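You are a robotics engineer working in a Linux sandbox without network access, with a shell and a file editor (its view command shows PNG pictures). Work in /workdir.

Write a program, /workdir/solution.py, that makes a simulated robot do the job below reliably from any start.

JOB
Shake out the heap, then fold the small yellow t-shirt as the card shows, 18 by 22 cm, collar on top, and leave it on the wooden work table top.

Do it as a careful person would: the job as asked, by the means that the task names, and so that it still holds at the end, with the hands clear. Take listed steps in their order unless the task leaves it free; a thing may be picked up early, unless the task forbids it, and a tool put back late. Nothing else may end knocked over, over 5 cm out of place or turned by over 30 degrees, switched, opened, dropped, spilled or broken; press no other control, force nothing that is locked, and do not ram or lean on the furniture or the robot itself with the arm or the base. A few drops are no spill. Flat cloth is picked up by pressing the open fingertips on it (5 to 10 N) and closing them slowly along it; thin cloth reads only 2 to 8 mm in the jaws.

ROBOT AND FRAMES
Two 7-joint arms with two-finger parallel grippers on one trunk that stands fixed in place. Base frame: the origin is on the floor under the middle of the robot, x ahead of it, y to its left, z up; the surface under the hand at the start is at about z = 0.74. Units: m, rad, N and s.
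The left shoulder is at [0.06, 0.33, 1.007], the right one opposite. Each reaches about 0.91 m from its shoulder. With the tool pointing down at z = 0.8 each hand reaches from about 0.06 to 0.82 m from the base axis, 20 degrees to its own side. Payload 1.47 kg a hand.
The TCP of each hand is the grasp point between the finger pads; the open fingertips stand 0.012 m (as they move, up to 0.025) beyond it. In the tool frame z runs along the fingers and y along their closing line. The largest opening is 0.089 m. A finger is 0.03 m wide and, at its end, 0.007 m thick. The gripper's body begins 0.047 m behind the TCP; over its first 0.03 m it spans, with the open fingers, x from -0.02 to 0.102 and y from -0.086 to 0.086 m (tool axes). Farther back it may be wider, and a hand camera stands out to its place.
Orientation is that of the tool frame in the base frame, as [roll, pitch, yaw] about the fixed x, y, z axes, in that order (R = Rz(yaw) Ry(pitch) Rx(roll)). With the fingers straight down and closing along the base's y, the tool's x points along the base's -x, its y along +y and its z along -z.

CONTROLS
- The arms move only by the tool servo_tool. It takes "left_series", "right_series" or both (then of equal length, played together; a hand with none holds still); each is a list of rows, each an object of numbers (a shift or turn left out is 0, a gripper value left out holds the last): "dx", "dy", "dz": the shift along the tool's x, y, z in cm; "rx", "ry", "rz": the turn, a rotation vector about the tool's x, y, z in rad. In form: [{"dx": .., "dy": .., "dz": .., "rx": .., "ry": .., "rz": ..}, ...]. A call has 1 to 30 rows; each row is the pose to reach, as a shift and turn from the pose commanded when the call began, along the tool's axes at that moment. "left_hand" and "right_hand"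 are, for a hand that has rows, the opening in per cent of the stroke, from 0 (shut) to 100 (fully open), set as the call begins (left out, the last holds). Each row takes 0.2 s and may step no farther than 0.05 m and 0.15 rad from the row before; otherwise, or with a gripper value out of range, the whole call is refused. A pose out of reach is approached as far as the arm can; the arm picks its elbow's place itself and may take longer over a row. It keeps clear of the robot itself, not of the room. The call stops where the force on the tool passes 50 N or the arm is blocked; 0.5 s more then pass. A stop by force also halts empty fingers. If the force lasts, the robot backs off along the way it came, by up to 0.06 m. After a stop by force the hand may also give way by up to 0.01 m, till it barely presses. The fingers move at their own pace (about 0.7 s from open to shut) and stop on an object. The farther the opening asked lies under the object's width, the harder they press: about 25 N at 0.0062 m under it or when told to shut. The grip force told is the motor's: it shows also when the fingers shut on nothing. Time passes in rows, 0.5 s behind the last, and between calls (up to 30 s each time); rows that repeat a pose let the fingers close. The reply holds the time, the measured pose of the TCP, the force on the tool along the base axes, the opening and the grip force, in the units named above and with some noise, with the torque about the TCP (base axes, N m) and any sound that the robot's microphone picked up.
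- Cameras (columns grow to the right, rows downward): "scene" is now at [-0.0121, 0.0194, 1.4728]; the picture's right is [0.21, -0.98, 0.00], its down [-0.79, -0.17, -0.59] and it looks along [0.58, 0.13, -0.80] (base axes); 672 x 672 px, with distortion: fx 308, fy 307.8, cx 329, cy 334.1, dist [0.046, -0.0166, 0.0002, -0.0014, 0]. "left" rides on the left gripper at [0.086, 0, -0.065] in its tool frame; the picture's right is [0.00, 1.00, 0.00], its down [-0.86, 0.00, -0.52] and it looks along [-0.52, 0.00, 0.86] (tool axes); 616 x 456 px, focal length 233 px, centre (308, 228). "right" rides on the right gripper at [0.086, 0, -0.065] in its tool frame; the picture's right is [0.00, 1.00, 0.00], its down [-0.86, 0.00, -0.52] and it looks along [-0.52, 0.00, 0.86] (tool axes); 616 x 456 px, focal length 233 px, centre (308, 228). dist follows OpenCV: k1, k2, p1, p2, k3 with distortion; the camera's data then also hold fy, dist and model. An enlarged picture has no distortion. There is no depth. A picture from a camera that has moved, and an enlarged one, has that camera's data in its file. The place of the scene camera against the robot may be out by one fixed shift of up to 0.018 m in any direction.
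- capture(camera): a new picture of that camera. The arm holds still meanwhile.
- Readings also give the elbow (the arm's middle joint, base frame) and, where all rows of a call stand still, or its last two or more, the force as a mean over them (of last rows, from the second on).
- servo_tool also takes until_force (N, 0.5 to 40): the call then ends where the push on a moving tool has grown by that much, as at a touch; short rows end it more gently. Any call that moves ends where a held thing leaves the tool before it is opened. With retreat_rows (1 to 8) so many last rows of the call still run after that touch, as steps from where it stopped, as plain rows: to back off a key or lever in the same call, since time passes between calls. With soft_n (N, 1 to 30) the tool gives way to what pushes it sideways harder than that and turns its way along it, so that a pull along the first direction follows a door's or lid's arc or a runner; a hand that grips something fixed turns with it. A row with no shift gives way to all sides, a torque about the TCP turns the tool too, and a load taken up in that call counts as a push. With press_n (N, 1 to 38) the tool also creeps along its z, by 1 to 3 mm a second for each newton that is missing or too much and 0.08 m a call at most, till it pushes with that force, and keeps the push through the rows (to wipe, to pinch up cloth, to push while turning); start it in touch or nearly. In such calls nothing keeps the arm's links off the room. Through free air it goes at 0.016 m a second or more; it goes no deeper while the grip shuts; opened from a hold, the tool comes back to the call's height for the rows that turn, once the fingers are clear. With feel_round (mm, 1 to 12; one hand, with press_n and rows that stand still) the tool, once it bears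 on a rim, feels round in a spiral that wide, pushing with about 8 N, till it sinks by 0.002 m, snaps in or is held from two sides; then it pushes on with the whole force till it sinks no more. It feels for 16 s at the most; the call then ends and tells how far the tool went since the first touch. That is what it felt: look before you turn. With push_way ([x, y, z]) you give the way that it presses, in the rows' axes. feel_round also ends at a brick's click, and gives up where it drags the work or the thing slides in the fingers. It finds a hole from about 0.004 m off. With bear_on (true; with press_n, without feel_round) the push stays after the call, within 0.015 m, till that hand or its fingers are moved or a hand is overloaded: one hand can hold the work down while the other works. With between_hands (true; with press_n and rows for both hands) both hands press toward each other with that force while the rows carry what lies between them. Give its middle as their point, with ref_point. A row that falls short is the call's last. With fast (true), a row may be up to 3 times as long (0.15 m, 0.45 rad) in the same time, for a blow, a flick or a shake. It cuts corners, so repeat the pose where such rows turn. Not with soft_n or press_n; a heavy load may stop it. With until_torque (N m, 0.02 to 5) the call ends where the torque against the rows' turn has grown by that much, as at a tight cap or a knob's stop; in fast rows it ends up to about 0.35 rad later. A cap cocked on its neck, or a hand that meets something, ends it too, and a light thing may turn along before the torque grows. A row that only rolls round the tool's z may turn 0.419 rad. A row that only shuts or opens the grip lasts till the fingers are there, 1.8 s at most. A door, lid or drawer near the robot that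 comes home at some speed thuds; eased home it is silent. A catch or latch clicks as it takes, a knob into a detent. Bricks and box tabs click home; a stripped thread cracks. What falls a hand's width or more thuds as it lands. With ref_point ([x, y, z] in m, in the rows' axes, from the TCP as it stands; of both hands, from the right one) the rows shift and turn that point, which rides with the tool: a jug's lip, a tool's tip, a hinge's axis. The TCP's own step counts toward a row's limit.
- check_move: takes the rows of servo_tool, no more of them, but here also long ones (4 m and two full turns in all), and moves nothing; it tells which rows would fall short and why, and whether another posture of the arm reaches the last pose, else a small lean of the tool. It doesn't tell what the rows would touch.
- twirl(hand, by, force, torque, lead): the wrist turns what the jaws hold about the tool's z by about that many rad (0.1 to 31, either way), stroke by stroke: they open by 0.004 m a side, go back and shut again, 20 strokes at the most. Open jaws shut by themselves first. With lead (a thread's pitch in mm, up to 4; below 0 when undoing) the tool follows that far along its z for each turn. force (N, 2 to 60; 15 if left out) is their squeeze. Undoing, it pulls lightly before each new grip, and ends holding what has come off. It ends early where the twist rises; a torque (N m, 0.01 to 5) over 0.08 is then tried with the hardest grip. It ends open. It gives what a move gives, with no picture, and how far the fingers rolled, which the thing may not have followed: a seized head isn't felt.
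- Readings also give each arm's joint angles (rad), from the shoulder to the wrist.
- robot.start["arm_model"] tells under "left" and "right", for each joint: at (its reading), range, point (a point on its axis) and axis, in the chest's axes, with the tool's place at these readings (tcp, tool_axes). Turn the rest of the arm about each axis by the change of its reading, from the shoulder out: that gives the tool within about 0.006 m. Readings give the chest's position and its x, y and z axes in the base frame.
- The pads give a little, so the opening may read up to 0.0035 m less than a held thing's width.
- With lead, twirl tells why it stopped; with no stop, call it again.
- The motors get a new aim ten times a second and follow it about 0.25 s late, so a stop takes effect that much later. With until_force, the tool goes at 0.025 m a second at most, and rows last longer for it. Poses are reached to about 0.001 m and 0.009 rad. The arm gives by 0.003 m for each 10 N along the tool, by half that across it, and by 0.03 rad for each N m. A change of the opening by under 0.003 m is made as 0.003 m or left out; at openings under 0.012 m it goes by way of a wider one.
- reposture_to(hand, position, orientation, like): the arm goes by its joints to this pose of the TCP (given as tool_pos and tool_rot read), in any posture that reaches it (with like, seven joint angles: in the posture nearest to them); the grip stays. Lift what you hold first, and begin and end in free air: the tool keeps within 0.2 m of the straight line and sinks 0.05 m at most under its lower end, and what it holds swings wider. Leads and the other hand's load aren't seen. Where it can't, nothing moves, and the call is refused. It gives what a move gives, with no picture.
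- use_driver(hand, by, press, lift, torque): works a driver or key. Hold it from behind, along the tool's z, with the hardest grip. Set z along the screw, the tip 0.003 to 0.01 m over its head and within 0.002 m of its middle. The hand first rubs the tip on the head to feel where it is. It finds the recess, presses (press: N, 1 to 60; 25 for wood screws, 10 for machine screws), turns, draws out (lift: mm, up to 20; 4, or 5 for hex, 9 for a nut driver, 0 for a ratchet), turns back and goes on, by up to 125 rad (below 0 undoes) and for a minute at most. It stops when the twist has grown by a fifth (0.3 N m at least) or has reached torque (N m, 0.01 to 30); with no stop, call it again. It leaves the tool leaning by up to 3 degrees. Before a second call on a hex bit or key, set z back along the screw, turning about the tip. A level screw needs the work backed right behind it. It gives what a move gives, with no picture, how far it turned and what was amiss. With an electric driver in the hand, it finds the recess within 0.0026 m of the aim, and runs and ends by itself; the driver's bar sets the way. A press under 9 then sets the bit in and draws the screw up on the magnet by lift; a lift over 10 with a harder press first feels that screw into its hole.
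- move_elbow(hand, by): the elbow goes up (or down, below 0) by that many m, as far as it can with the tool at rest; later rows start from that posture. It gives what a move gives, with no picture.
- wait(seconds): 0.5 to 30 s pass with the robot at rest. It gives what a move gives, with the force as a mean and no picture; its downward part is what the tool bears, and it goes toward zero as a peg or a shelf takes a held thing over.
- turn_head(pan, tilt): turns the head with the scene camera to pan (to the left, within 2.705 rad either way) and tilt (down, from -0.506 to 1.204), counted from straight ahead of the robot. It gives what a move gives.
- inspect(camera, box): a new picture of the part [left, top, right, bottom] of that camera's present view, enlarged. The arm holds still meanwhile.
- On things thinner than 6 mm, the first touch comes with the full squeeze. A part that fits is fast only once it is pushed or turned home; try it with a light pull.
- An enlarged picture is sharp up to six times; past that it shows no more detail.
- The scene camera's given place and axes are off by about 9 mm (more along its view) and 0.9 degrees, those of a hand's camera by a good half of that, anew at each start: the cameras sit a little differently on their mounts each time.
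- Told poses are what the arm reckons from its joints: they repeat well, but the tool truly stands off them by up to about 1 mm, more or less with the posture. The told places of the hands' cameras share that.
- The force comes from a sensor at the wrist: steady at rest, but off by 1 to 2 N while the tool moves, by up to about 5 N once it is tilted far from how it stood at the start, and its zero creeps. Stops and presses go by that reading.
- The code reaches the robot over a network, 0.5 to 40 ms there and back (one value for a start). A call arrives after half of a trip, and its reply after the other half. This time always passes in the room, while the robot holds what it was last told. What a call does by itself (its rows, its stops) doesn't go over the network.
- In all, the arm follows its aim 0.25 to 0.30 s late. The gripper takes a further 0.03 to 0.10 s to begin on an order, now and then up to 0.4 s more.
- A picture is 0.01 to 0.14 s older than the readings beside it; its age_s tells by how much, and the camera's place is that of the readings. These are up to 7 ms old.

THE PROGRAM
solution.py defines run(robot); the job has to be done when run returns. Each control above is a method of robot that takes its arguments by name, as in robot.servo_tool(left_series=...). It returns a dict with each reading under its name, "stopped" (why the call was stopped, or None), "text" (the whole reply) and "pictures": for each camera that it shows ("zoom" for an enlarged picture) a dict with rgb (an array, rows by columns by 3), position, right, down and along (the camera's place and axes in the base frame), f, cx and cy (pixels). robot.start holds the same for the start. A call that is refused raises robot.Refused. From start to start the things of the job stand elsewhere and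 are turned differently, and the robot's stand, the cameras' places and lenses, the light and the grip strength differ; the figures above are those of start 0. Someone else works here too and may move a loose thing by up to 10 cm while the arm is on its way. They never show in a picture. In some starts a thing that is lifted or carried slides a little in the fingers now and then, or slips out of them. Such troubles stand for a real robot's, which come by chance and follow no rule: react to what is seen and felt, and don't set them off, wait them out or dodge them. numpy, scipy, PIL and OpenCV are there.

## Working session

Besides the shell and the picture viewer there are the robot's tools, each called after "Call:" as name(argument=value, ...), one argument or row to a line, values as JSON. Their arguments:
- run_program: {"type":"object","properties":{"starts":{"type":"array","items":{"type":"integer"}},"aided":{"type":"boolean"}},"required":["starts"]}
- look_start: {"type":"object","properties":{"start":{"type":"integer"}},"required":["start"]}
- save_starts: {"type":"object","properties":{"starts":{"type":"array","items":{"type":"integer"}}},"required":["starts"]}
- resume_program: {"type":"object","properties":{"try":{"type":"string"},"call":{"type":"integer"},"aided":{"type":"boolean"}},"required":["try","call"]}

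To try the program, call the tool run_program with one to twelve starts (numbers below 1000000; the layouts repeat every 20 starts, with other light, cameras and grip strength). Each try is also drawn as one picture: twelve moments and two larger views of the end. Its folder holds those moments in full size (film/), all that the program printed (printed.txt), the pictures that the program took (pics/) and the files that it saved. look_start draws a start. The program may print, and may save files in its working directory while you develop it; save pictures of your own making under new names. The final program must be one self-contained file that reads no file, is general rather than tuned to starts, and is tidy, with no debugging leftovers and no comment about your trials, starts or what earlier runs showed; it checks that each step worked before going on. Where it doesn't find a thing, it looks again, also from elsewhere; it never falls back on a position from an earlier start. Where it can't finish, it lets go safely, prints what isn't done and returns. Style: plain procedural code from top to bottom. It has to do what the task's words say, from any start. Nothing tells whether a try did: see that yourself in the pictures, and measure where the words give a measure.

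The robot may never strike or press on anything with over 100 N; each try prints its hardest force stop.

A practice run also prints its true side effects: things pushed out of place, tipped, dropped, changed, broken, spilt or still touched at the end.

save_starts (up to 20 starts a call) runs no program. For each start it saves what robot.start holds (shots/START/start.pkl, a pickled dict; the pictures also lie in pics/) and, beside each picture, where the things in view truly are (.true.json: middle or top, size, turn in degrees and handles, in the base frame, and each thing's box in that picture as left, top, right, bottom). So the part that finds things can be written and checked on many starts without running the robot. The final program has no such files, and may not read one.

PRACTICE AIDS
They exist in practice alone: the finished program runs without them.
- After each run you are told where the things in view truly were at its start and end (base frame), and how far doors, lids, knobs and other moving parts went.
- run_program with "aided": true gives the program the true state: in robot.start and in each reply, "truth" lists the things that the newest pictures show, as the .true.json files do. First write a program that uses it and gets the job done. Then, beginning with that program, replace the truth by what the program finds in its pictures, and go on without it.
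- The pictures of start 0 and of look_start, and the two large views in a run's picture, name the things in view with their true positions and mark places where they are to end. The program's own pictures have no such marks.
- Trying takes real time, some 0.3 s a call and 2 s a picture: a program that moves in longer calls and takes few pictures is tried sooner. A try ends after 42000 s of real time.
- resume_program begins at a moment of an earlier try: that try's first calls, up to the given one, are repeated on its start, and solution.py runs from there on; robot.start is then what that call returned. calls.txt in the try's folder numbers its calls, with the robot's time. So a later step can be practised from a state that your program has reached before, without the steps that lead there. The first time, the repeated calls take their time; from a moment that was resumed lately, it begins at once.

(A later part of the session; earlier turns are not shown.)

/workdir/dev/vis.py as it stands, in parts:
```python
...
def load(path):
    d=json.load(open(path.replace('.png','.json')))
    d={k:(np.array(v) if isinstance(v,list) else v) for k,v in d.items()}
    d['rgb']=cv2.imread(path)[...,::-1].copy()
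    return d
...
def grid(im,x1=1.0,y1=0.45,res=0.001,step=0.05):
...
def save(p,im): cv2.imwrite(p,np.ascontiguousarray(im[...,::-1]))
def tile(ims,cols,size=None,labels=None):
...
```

View /workdir/tmp/a.png

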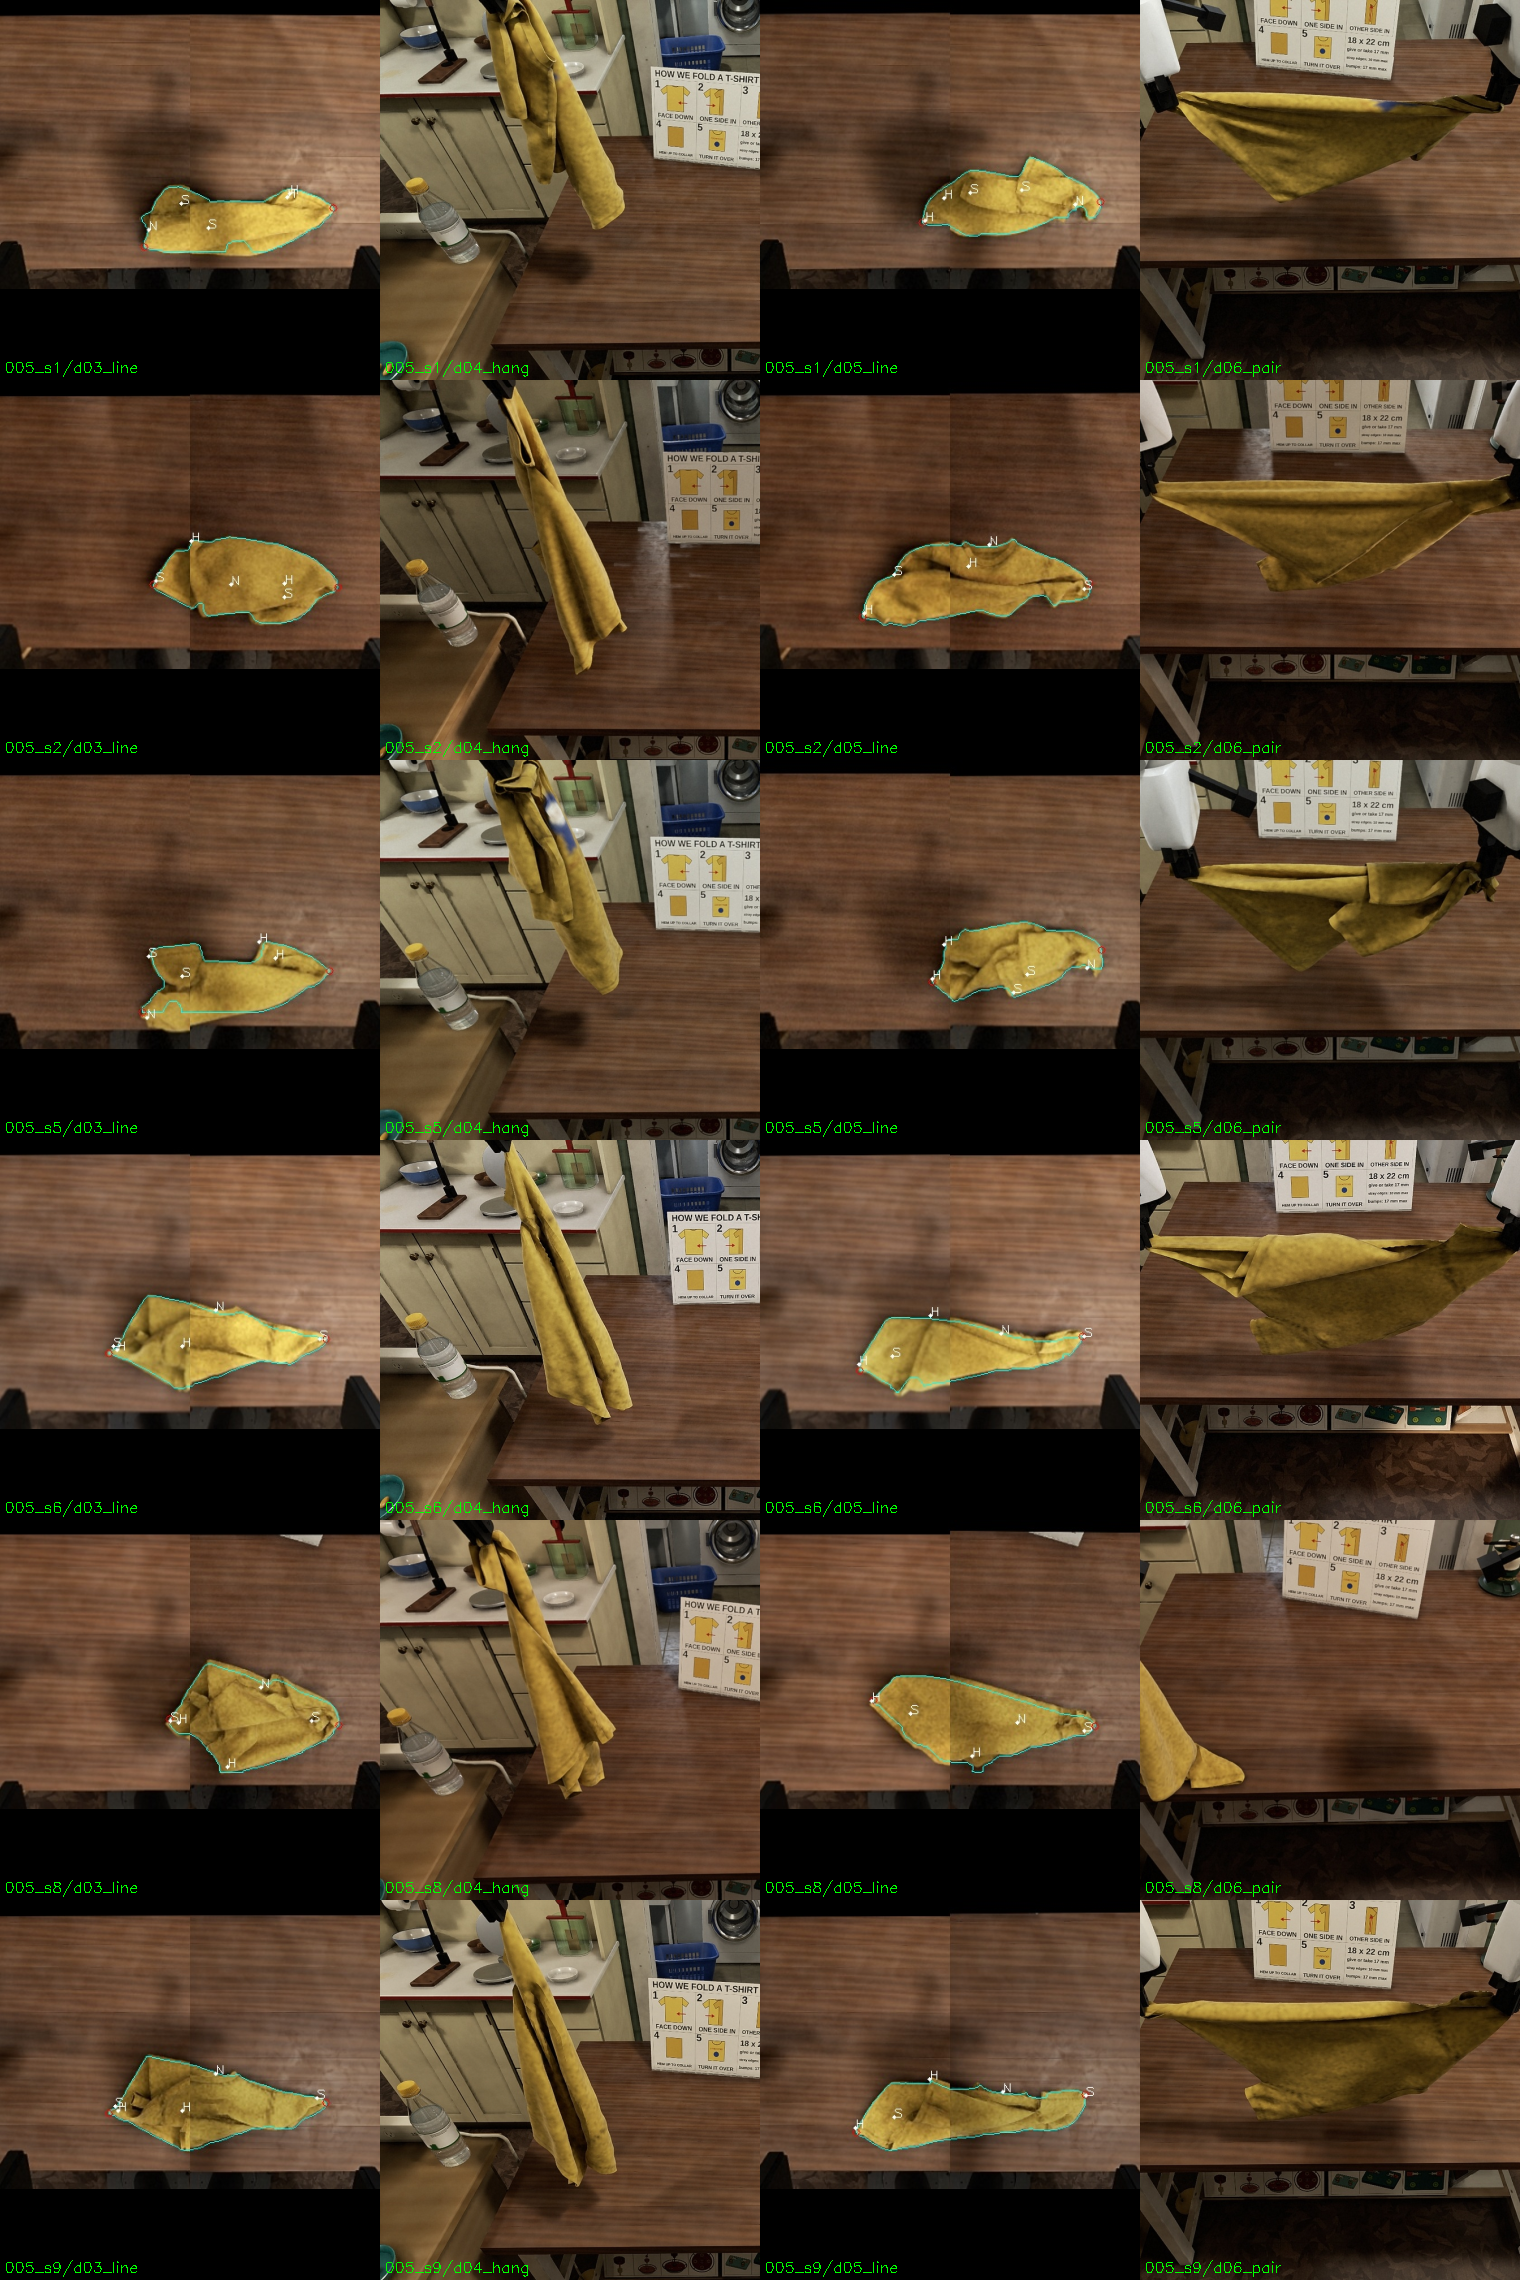

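```bash
cd /workdir; cat > tmp/f.py <<'E'
import sys; sys.path.insert(0,'/workdir/dev')
from vis import *
import pickle
from scipy.spatial.transform import Rotation as Rot
ims=[]
for n in (0,1,2,3):
    st=pickle.load(open(f'/workdir/shots/{n}/start.pkl','rb'))
    for h in ('left','right'):
        p=st['pictures'][h]; R=Rot.from_euler('xyz',st[h+'_tool_rot']).as_matrix(); t=np.array(st[h+'_tool_pos'])
        print(n,h,np.round(R.T@(p['position']-t),4),np.round(R.T@p['along'],3),np.round(R.T@p['right'],3),p['f'],p['cx'],p['cy'],[k for k in p if k not in('rgb',)], st[h+'_grip_width'])
        ims.append(cv2.resize(p['rgb'][240:456,100:516],None,fx=2,fy=2,interpolation=cv2.INTER_CUBIC))
print(np.round(st['arm_model']['left']['range'],2))
save('/workdir/tmp/a.png',tile(ims,2))
E
python3 tmp/f.py
```

```text
0 left [ 0.0857 -0.     -0.0641] [-0.516  0.002  0.857] [ 0.001  1.    -0.001] 232.9 308.0 228.0 ['position', 'right', 'down', 'along', 'f', 'cx', 'cy', 'age_s'] 0.0888
0 right [ 0.0858  0.0002 -0.0648] [-0.516  0.001  0.856] [ 0.001  1.    -0.   ] 232.9 308.0 228.0 ['position', 'right', 'down', 'along', 'f', 'cx', 'cy', 'age_s'] 0.0888
1 left [ 0.0857  0.0005 -0.0642] [-0.518  0.     0.856] [-0.001  1.    -0.001] 232.9 308.0 228.0 ['position', 'right', 'down', 'along', 'f', 'cx', 'cy', 'age_s'] 0.0887
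1 right [ 0.0857  0.0002 -0.0647] [-0.517  0.002  0.856] [-0.     1.    -0.002] 232.9 308.0 228.0 ['position', 'right', 'down', 'along', 'f', 'cx', 'cy', 'age_s'] 0.0887
2 left [ 0.0858  0.0006 -0.0641] [-0.517 -0.001  0.856] [0.    1.    0.001] 232.9 308.0 228.0 ['position', 'right', 'down', 'along', 'f', 'cx', 'cy', 'age_s'] 0.0888
2 right [ 0.086   0.0005 -0.0647] [-0.517  0.     0.856] [0.001 1.    0.001] 232.9 308.0 228.0 ['position', 'right', 'down', 'along', 'f', 'cx', 'cy', 'age_s'] 0.0888
3 left [ 0.0866 -0.0005 -0.0641] [-0.516  0.002  0.857] [-0.     1.    -0.002] 232.9 308.0 228.0 ['position', 'right', 'down', 'along', 'f', 'cx', 'cy', 'age_s'] 0.0887
3 right [ 0.0869 -0.0002 -0.0646] [-0.516  0.001  0.857] [-0.001  1.    -0.002] 232.9 308.0 228.0 ['position', 'right', 'down', 'along', 'f', 'cx', 'cy', 'age_s'] 0.0887
[[-3.05  3.05]
 [-2.02  2.06]
 [-3.05  3.05]
 [-0.05  3.16]
 [-3.05  3.05]
 [-1.66  3.11]
 [-3.05  3.05]]
```

View /workdir/tmp/a.png

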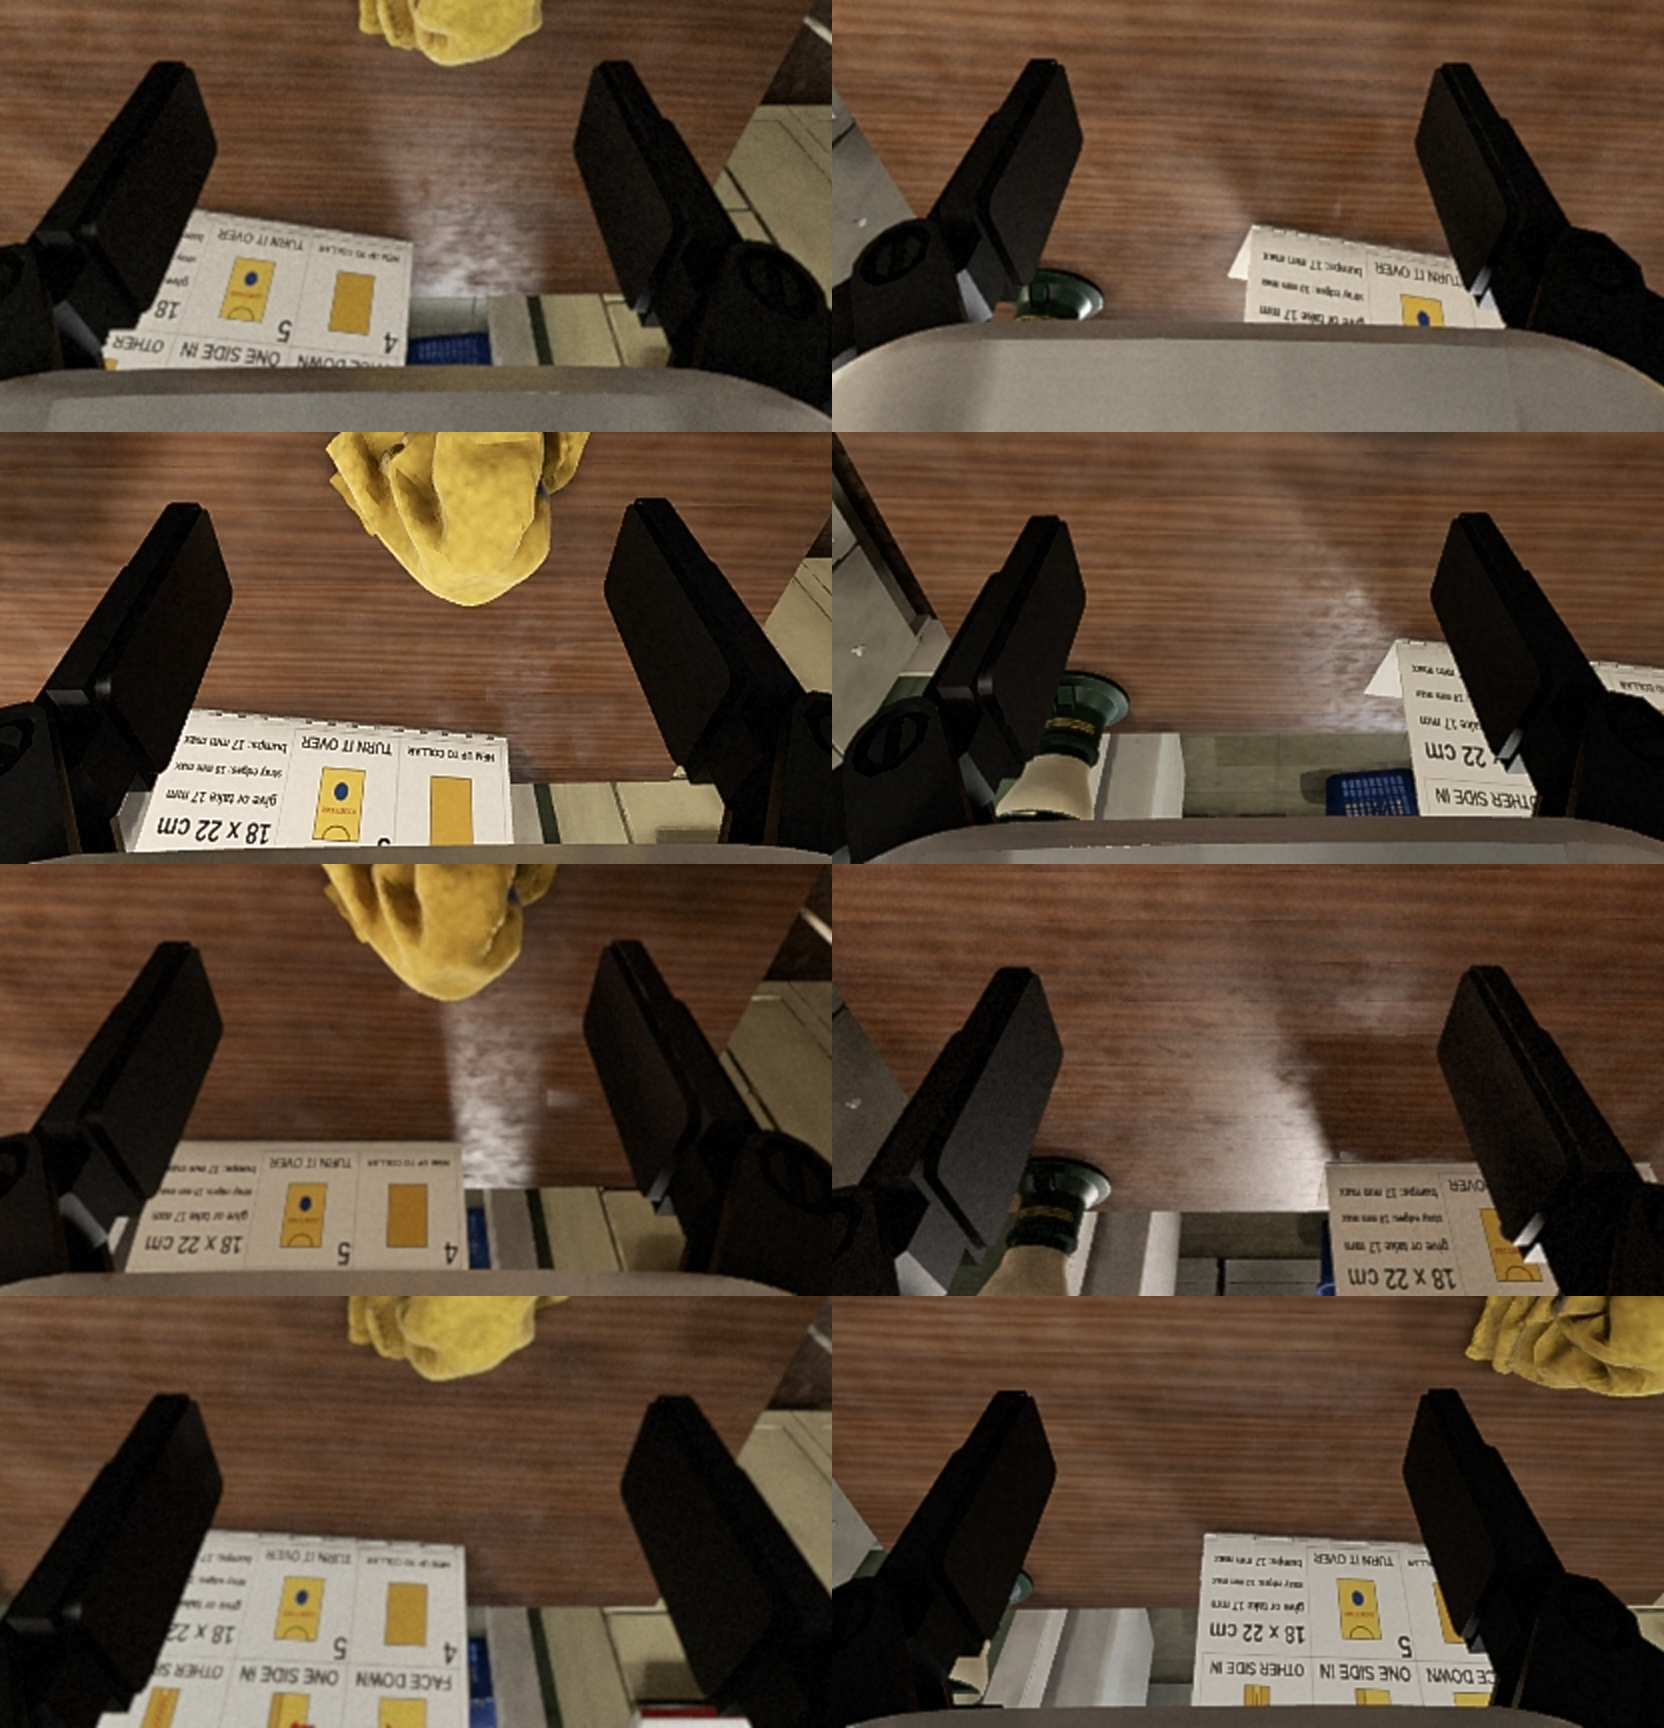

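```bash
cd /workdir; cat > tmp/f.py <<'E'
import sys; sys.path.insert(0,'/workdir/dev')
from vis import *
import pickle
from scipy.spatial.transform import Rotation as Rot
def marks(rgb):
    red=cv2.resize(rgb[235:345,160:456,0].astype(np.float32),None,fx=4,fy=4,interpolation=cv2.INTER_CUBIC)
    out=[]
    for part,flip in ((red[:,:592],1),(red[:,592:][:,::-1],-1)):
        part=cv2.GaussianBlur(part,(0,0),2)
        level=(np.percentile(part,5)+np.percentile(part,50))/2
        n,lab,st,_=cv2.connectedComponentsWithStats((part<level).astype(np.uint8))
        m=lab==1+np.argmax(st[1:,4])
        top=np.flatnonzero(m.sum(1)>=16)[0]
        inner=np.flatnonzero(m[top:top+240].sum(0)>=16)[-1]+1
        out.append((307.5-flip*(148-inner/4),234.5+top/4))
    return np.array(out)
if __name__=='__main__':
  A=[]
  for n in range(20):
    st=pickle.load(open(f'/workdir/shots/{n}/start.pkl','rb'))
    for h in ('left','right'):
        m=marks(st['pictures'][h]['rgb']); A.append(m.ravel()); print(n,h,m.ravel())
  A=np.array(A); print(A.mean(0),np.median(A,0),A.std(0))
  import glob
  for f in sorted(glob.glob('runs/006_start3/pics/*left.png'))+sorted(glob.glob('runs/006_start3/pics/*right.png')): print(f,marks(load(f)['rgb']).ravel())
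E
python3 tmp/f.py
```

```text
0 left [207.75 270.25 386.25 269.75]
0 right [224.5  269.   391.25 271.  ]
1 left [215.5  275.   401.75 272.5 ]
1 right [226.25 281.25 399.   280.  ]
2 left [210.75 278.25 391.5  277.5 ]
2 right [214.5  290.75 402.   290.25]
3 left [210.5  288.5  410.25 289.  ]
3 right [211.25 287.   385.25 285.75]
4 left [214.75 280.25 408.   279.  ]
4 right [218.75 277.75 404.   278.  ]
5 left [212.75 286.75 406.25 284.  ]
5 right [237.   272.75 402.   274.25]
6 left [218.   282.75 397.25 284.25]
6 right [220.   270.25 388.5  269.  ]
7 left [218.25 271.5  399.   273.75]
7 right [215.   271.25 397.   270.5 ]
8 left [218.25 294.   395.25 293.  ]
8 right [226.25 276.25 400.75 275.75]
9 left [222.25 283.5  406.   283.5 ]
9 right [204.25 299.   393.25 298.25]
10 left [215.5  284.25 398.25 282.  ]
10 right [222.5  295.75 401.75 295.5 ]
11 left [208.75 287.   391.25 288.  ]
11 right [218.   266.75 390.   267.75]
12 left [215.5  286.25 406.25 285.  ]
12 right [216.5  276.5  401.25 275.75]
13 left [211.75 286.25 404.5  285.75]
13 right [211.75 263.5  379.5  266.  ]
14 left [208.25 273.75 387.   273.75]
14 right [222.   277.   394.   273.75]
15 left [232.   275.75 411.5  273.5 ]
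15 right [231.75 274.75 395.75 275.75]
16 left [224.5  278.75 391.25 278.5 ]
16 right [226.75 273.75 402.5  273.75]
17 left [219.   291.   399.75 291.  ]
17 right [223.5  278.25 408.25 278.  ]
18 left [209.5  296.25 410.   294.25]
18 right [217.   282.   396.75 283.5 ]
19 left [216.   282.   396.75 280.75]
19 right [220.25 289.   407.25 289.5 ]
[217.93125 280.6125  398.45    280.26875] [217.5  279.5  399.   278.75] [7.07680796 8.47089687 7.57260688 8.15616858]
runs/006_start3/pics/000_left.png [210.5  288.5  410.25 289.  ]
runs/006_start3/pics/008_left.png [213.75 288.75 319.75 304.25]
runs/006_start3/pics/023_left.png [212.75 288.5  319.   303.25]
runs/006_start3/pics/043_left.png [216.   288.75 307.5  303.75]
runs/006_start3/pics/063_left.png [216.25 288.25 307.5  289.5 ]
runs/006_start3/pics/068_left.png [211.75 288.5  409.25 280.  ]
runs/006_start3/pics/073_left.png [218.25 234.5  408.75 289.25]
runs/006_start3/pics/077_left.png [212.25 288.75 324.25 294.  ]
runs/006_start3/pics/000_right.png [211.25 287.   385.25 285.75]
runs/006_start3/pics/009_right.png [218.5  287.25 307.5  286.  ]
runs/006_start3/pics/024_right.png [228.75 287.25 307.5  286.  ]
runs/006_start3/pics/044_right.png [229.5  287.   307.5  285.75]
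runs/006_start3/pics/064_right.png [307.5  287.25 307.5  286.  ]
runs/006_start3/pics/069_right.png [200.25 234.5  385.25 286.  ]
runs/006_start3/pics/074_right.png [211.  287.  396.  234.5]
runs/006_start3/pics/078_right.png [307.5  292.   307.5  286.25]
```

```bash
cd /workdir; cat > tmp/g.py <<'E'
import sys; sys.path.insert(0,'/workdir/dev'); sys.path.insert(0,'/workdir/tmp')
from vis import *
from f import marks
import glob
from scipy.spatial.transform import Rotation as Rot
def yellow(rgb):
    r, g, b = np.moveaxis(cv2.GaussianBlur(rgb.astype(np.float32), (0, 0), 0.8), -1, 0)
    return ((g - b) > 0.30 * (r + 6)) & ((g - b) > 0.52 * (r - b)) & (r > 0.9 * g)
def fix(m):
    # camera frame: right, down, along
    pts=np.array([[-0.0444,0.044,0.1146],[-0.047,0.02327,0.1025],[0.0444,0.044,0.1146],[0.047,0.02327,0.1025]])
    def pred(e):
        q=Rot.from_rotvec(e[3:]).inv().apply(pts-e[:3])
        return np.array([q[i,i%2]/q[i,2] for i in range(4)])
    seen=(m.ravel()-[307.5,227.5,307.5,227.5])/232.9
    from scipy.optimize import least_squares
    r=least_squares(lambda e:np.r_[(pred(e)-seen)*233/0.7,e[:3]/0.0035,e[3:]/0.005],np.zeros(6))
    return r.x
def apply(p,e):
    A=np.stack([p['right'],p['down'],p['along']],1); q=dict(p); q['position']=p['position']+A@e[:3]
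    q['right'],q['down'],q['along']=(A@Rot.from_rotvec(e[3:]).as_matrix()).T
    q['cx']=p['cx']-0.5; q['cy']=p['cy']-0.5
    return q
if __name__=='__main__':
  ims=[]
  for use in (0,1):
    im=np.zeros((650,700,3),np.uint8)
    for h,col in (('left',(255,80,80)),('right',(80,255,80))):
        e=fix(marks(load(f'runs/006_start3/pics/000_{h}.png')['rgb'])); print(h,np.round(e,4))
        for f in sorted(glob.glob(f'runs/006_start3/pics/0[67]*{h}.png')):
            p=apply(load(f),e*use); t=top(p,0.35,1.0,-0.35,0.35,z=0.746)
            m=yellow(t).astype(np.uint8)
            c=max(cv2.findContours(m,cv2.RETR_EXTERNAL,cv2.CHAIN_APPROX_NONE)[0],key=cv2.contourArea)
            cv2.drawContours(im,[c],0,col,1)
    for x,y in ((0.884,-0.142),(0.897,0.143),(0.471,0)): cv2.circle(im,(int((0.35-y)*1000),int((1-x)*1000)),3,(255,255,255),-1)
    ims.append(grid(im,1.0,0.35))
  save('tmp/a.png',tile(ims,2))
E
python3 tmp/g.py
```

```text
left [-0.0012 -0.0007  0.0108  0.0011 -0.0007 -0.0011]
right [ 0.0046 -0.0036 -0.0041  0.0003  0.002   0.0027]
left [-0.0012 -0.0007  0.0108  0.0011 -0.0007 -0.0011]
right [ 0.0046 -0.0036 -0.0041  0.0003  0.002   0.0027]
```

View /workdir/tmp/a.png

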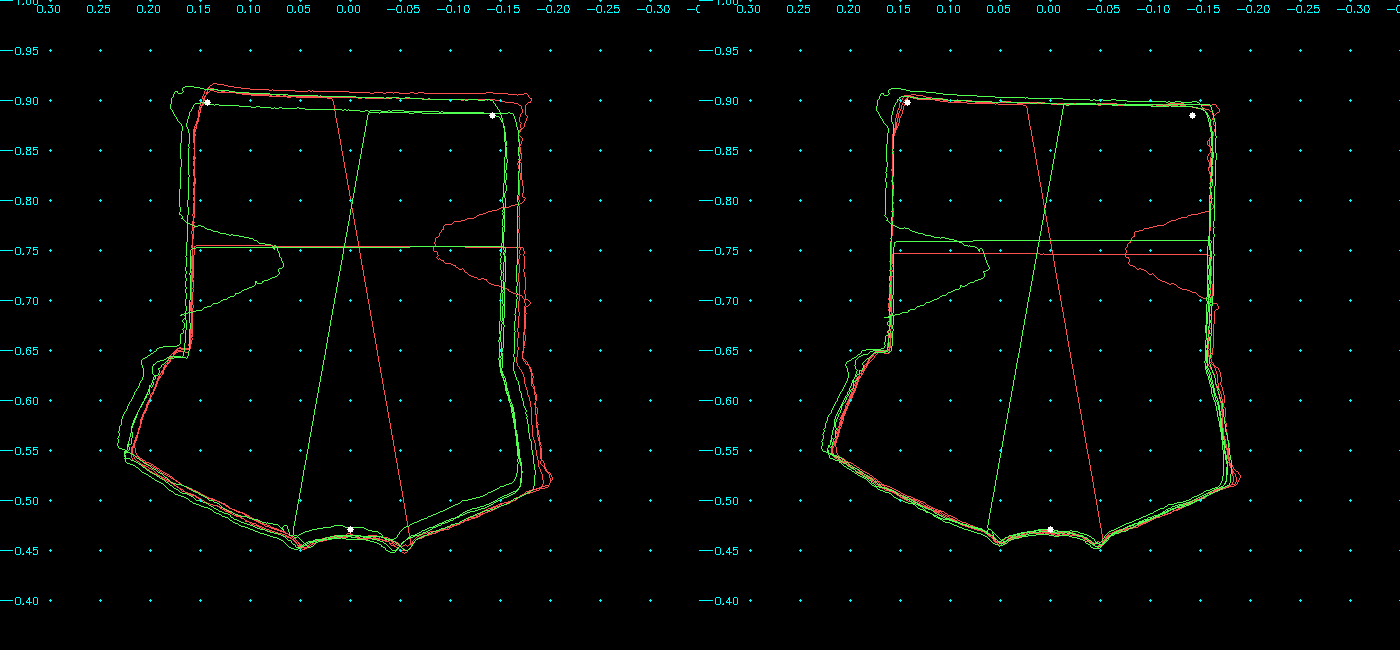

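```bash
cd /workdir; cat > tmp/h.py <<'E'
import sys; sys.path.insert(0,'/workdir/dev'); sys.path.insert(0,'/workdir/tmp')
from g import *
ims=[]
for run,fs in (('006_start3',('044_right','043_left')),('006_start3',('063_left','064_right'))):
  for f in fs:
    h=f.split('_')[1]
    e=fix(marks(load(f'runs/{run}/pics/000_{h}.png')['rgb']))
    p=apply(load(f'runs/{run}/pics/{f}.png'),e); t=top(p,0.38,0.95,-0.3,0.3,res=0.0007,z=0.746)
    ims.append(grid(t,0.95,0.3,0.0007))
save('tmp/a.png',tile(ims,2))
E
python3 tmp/h.py
```

```text
(no output)
```

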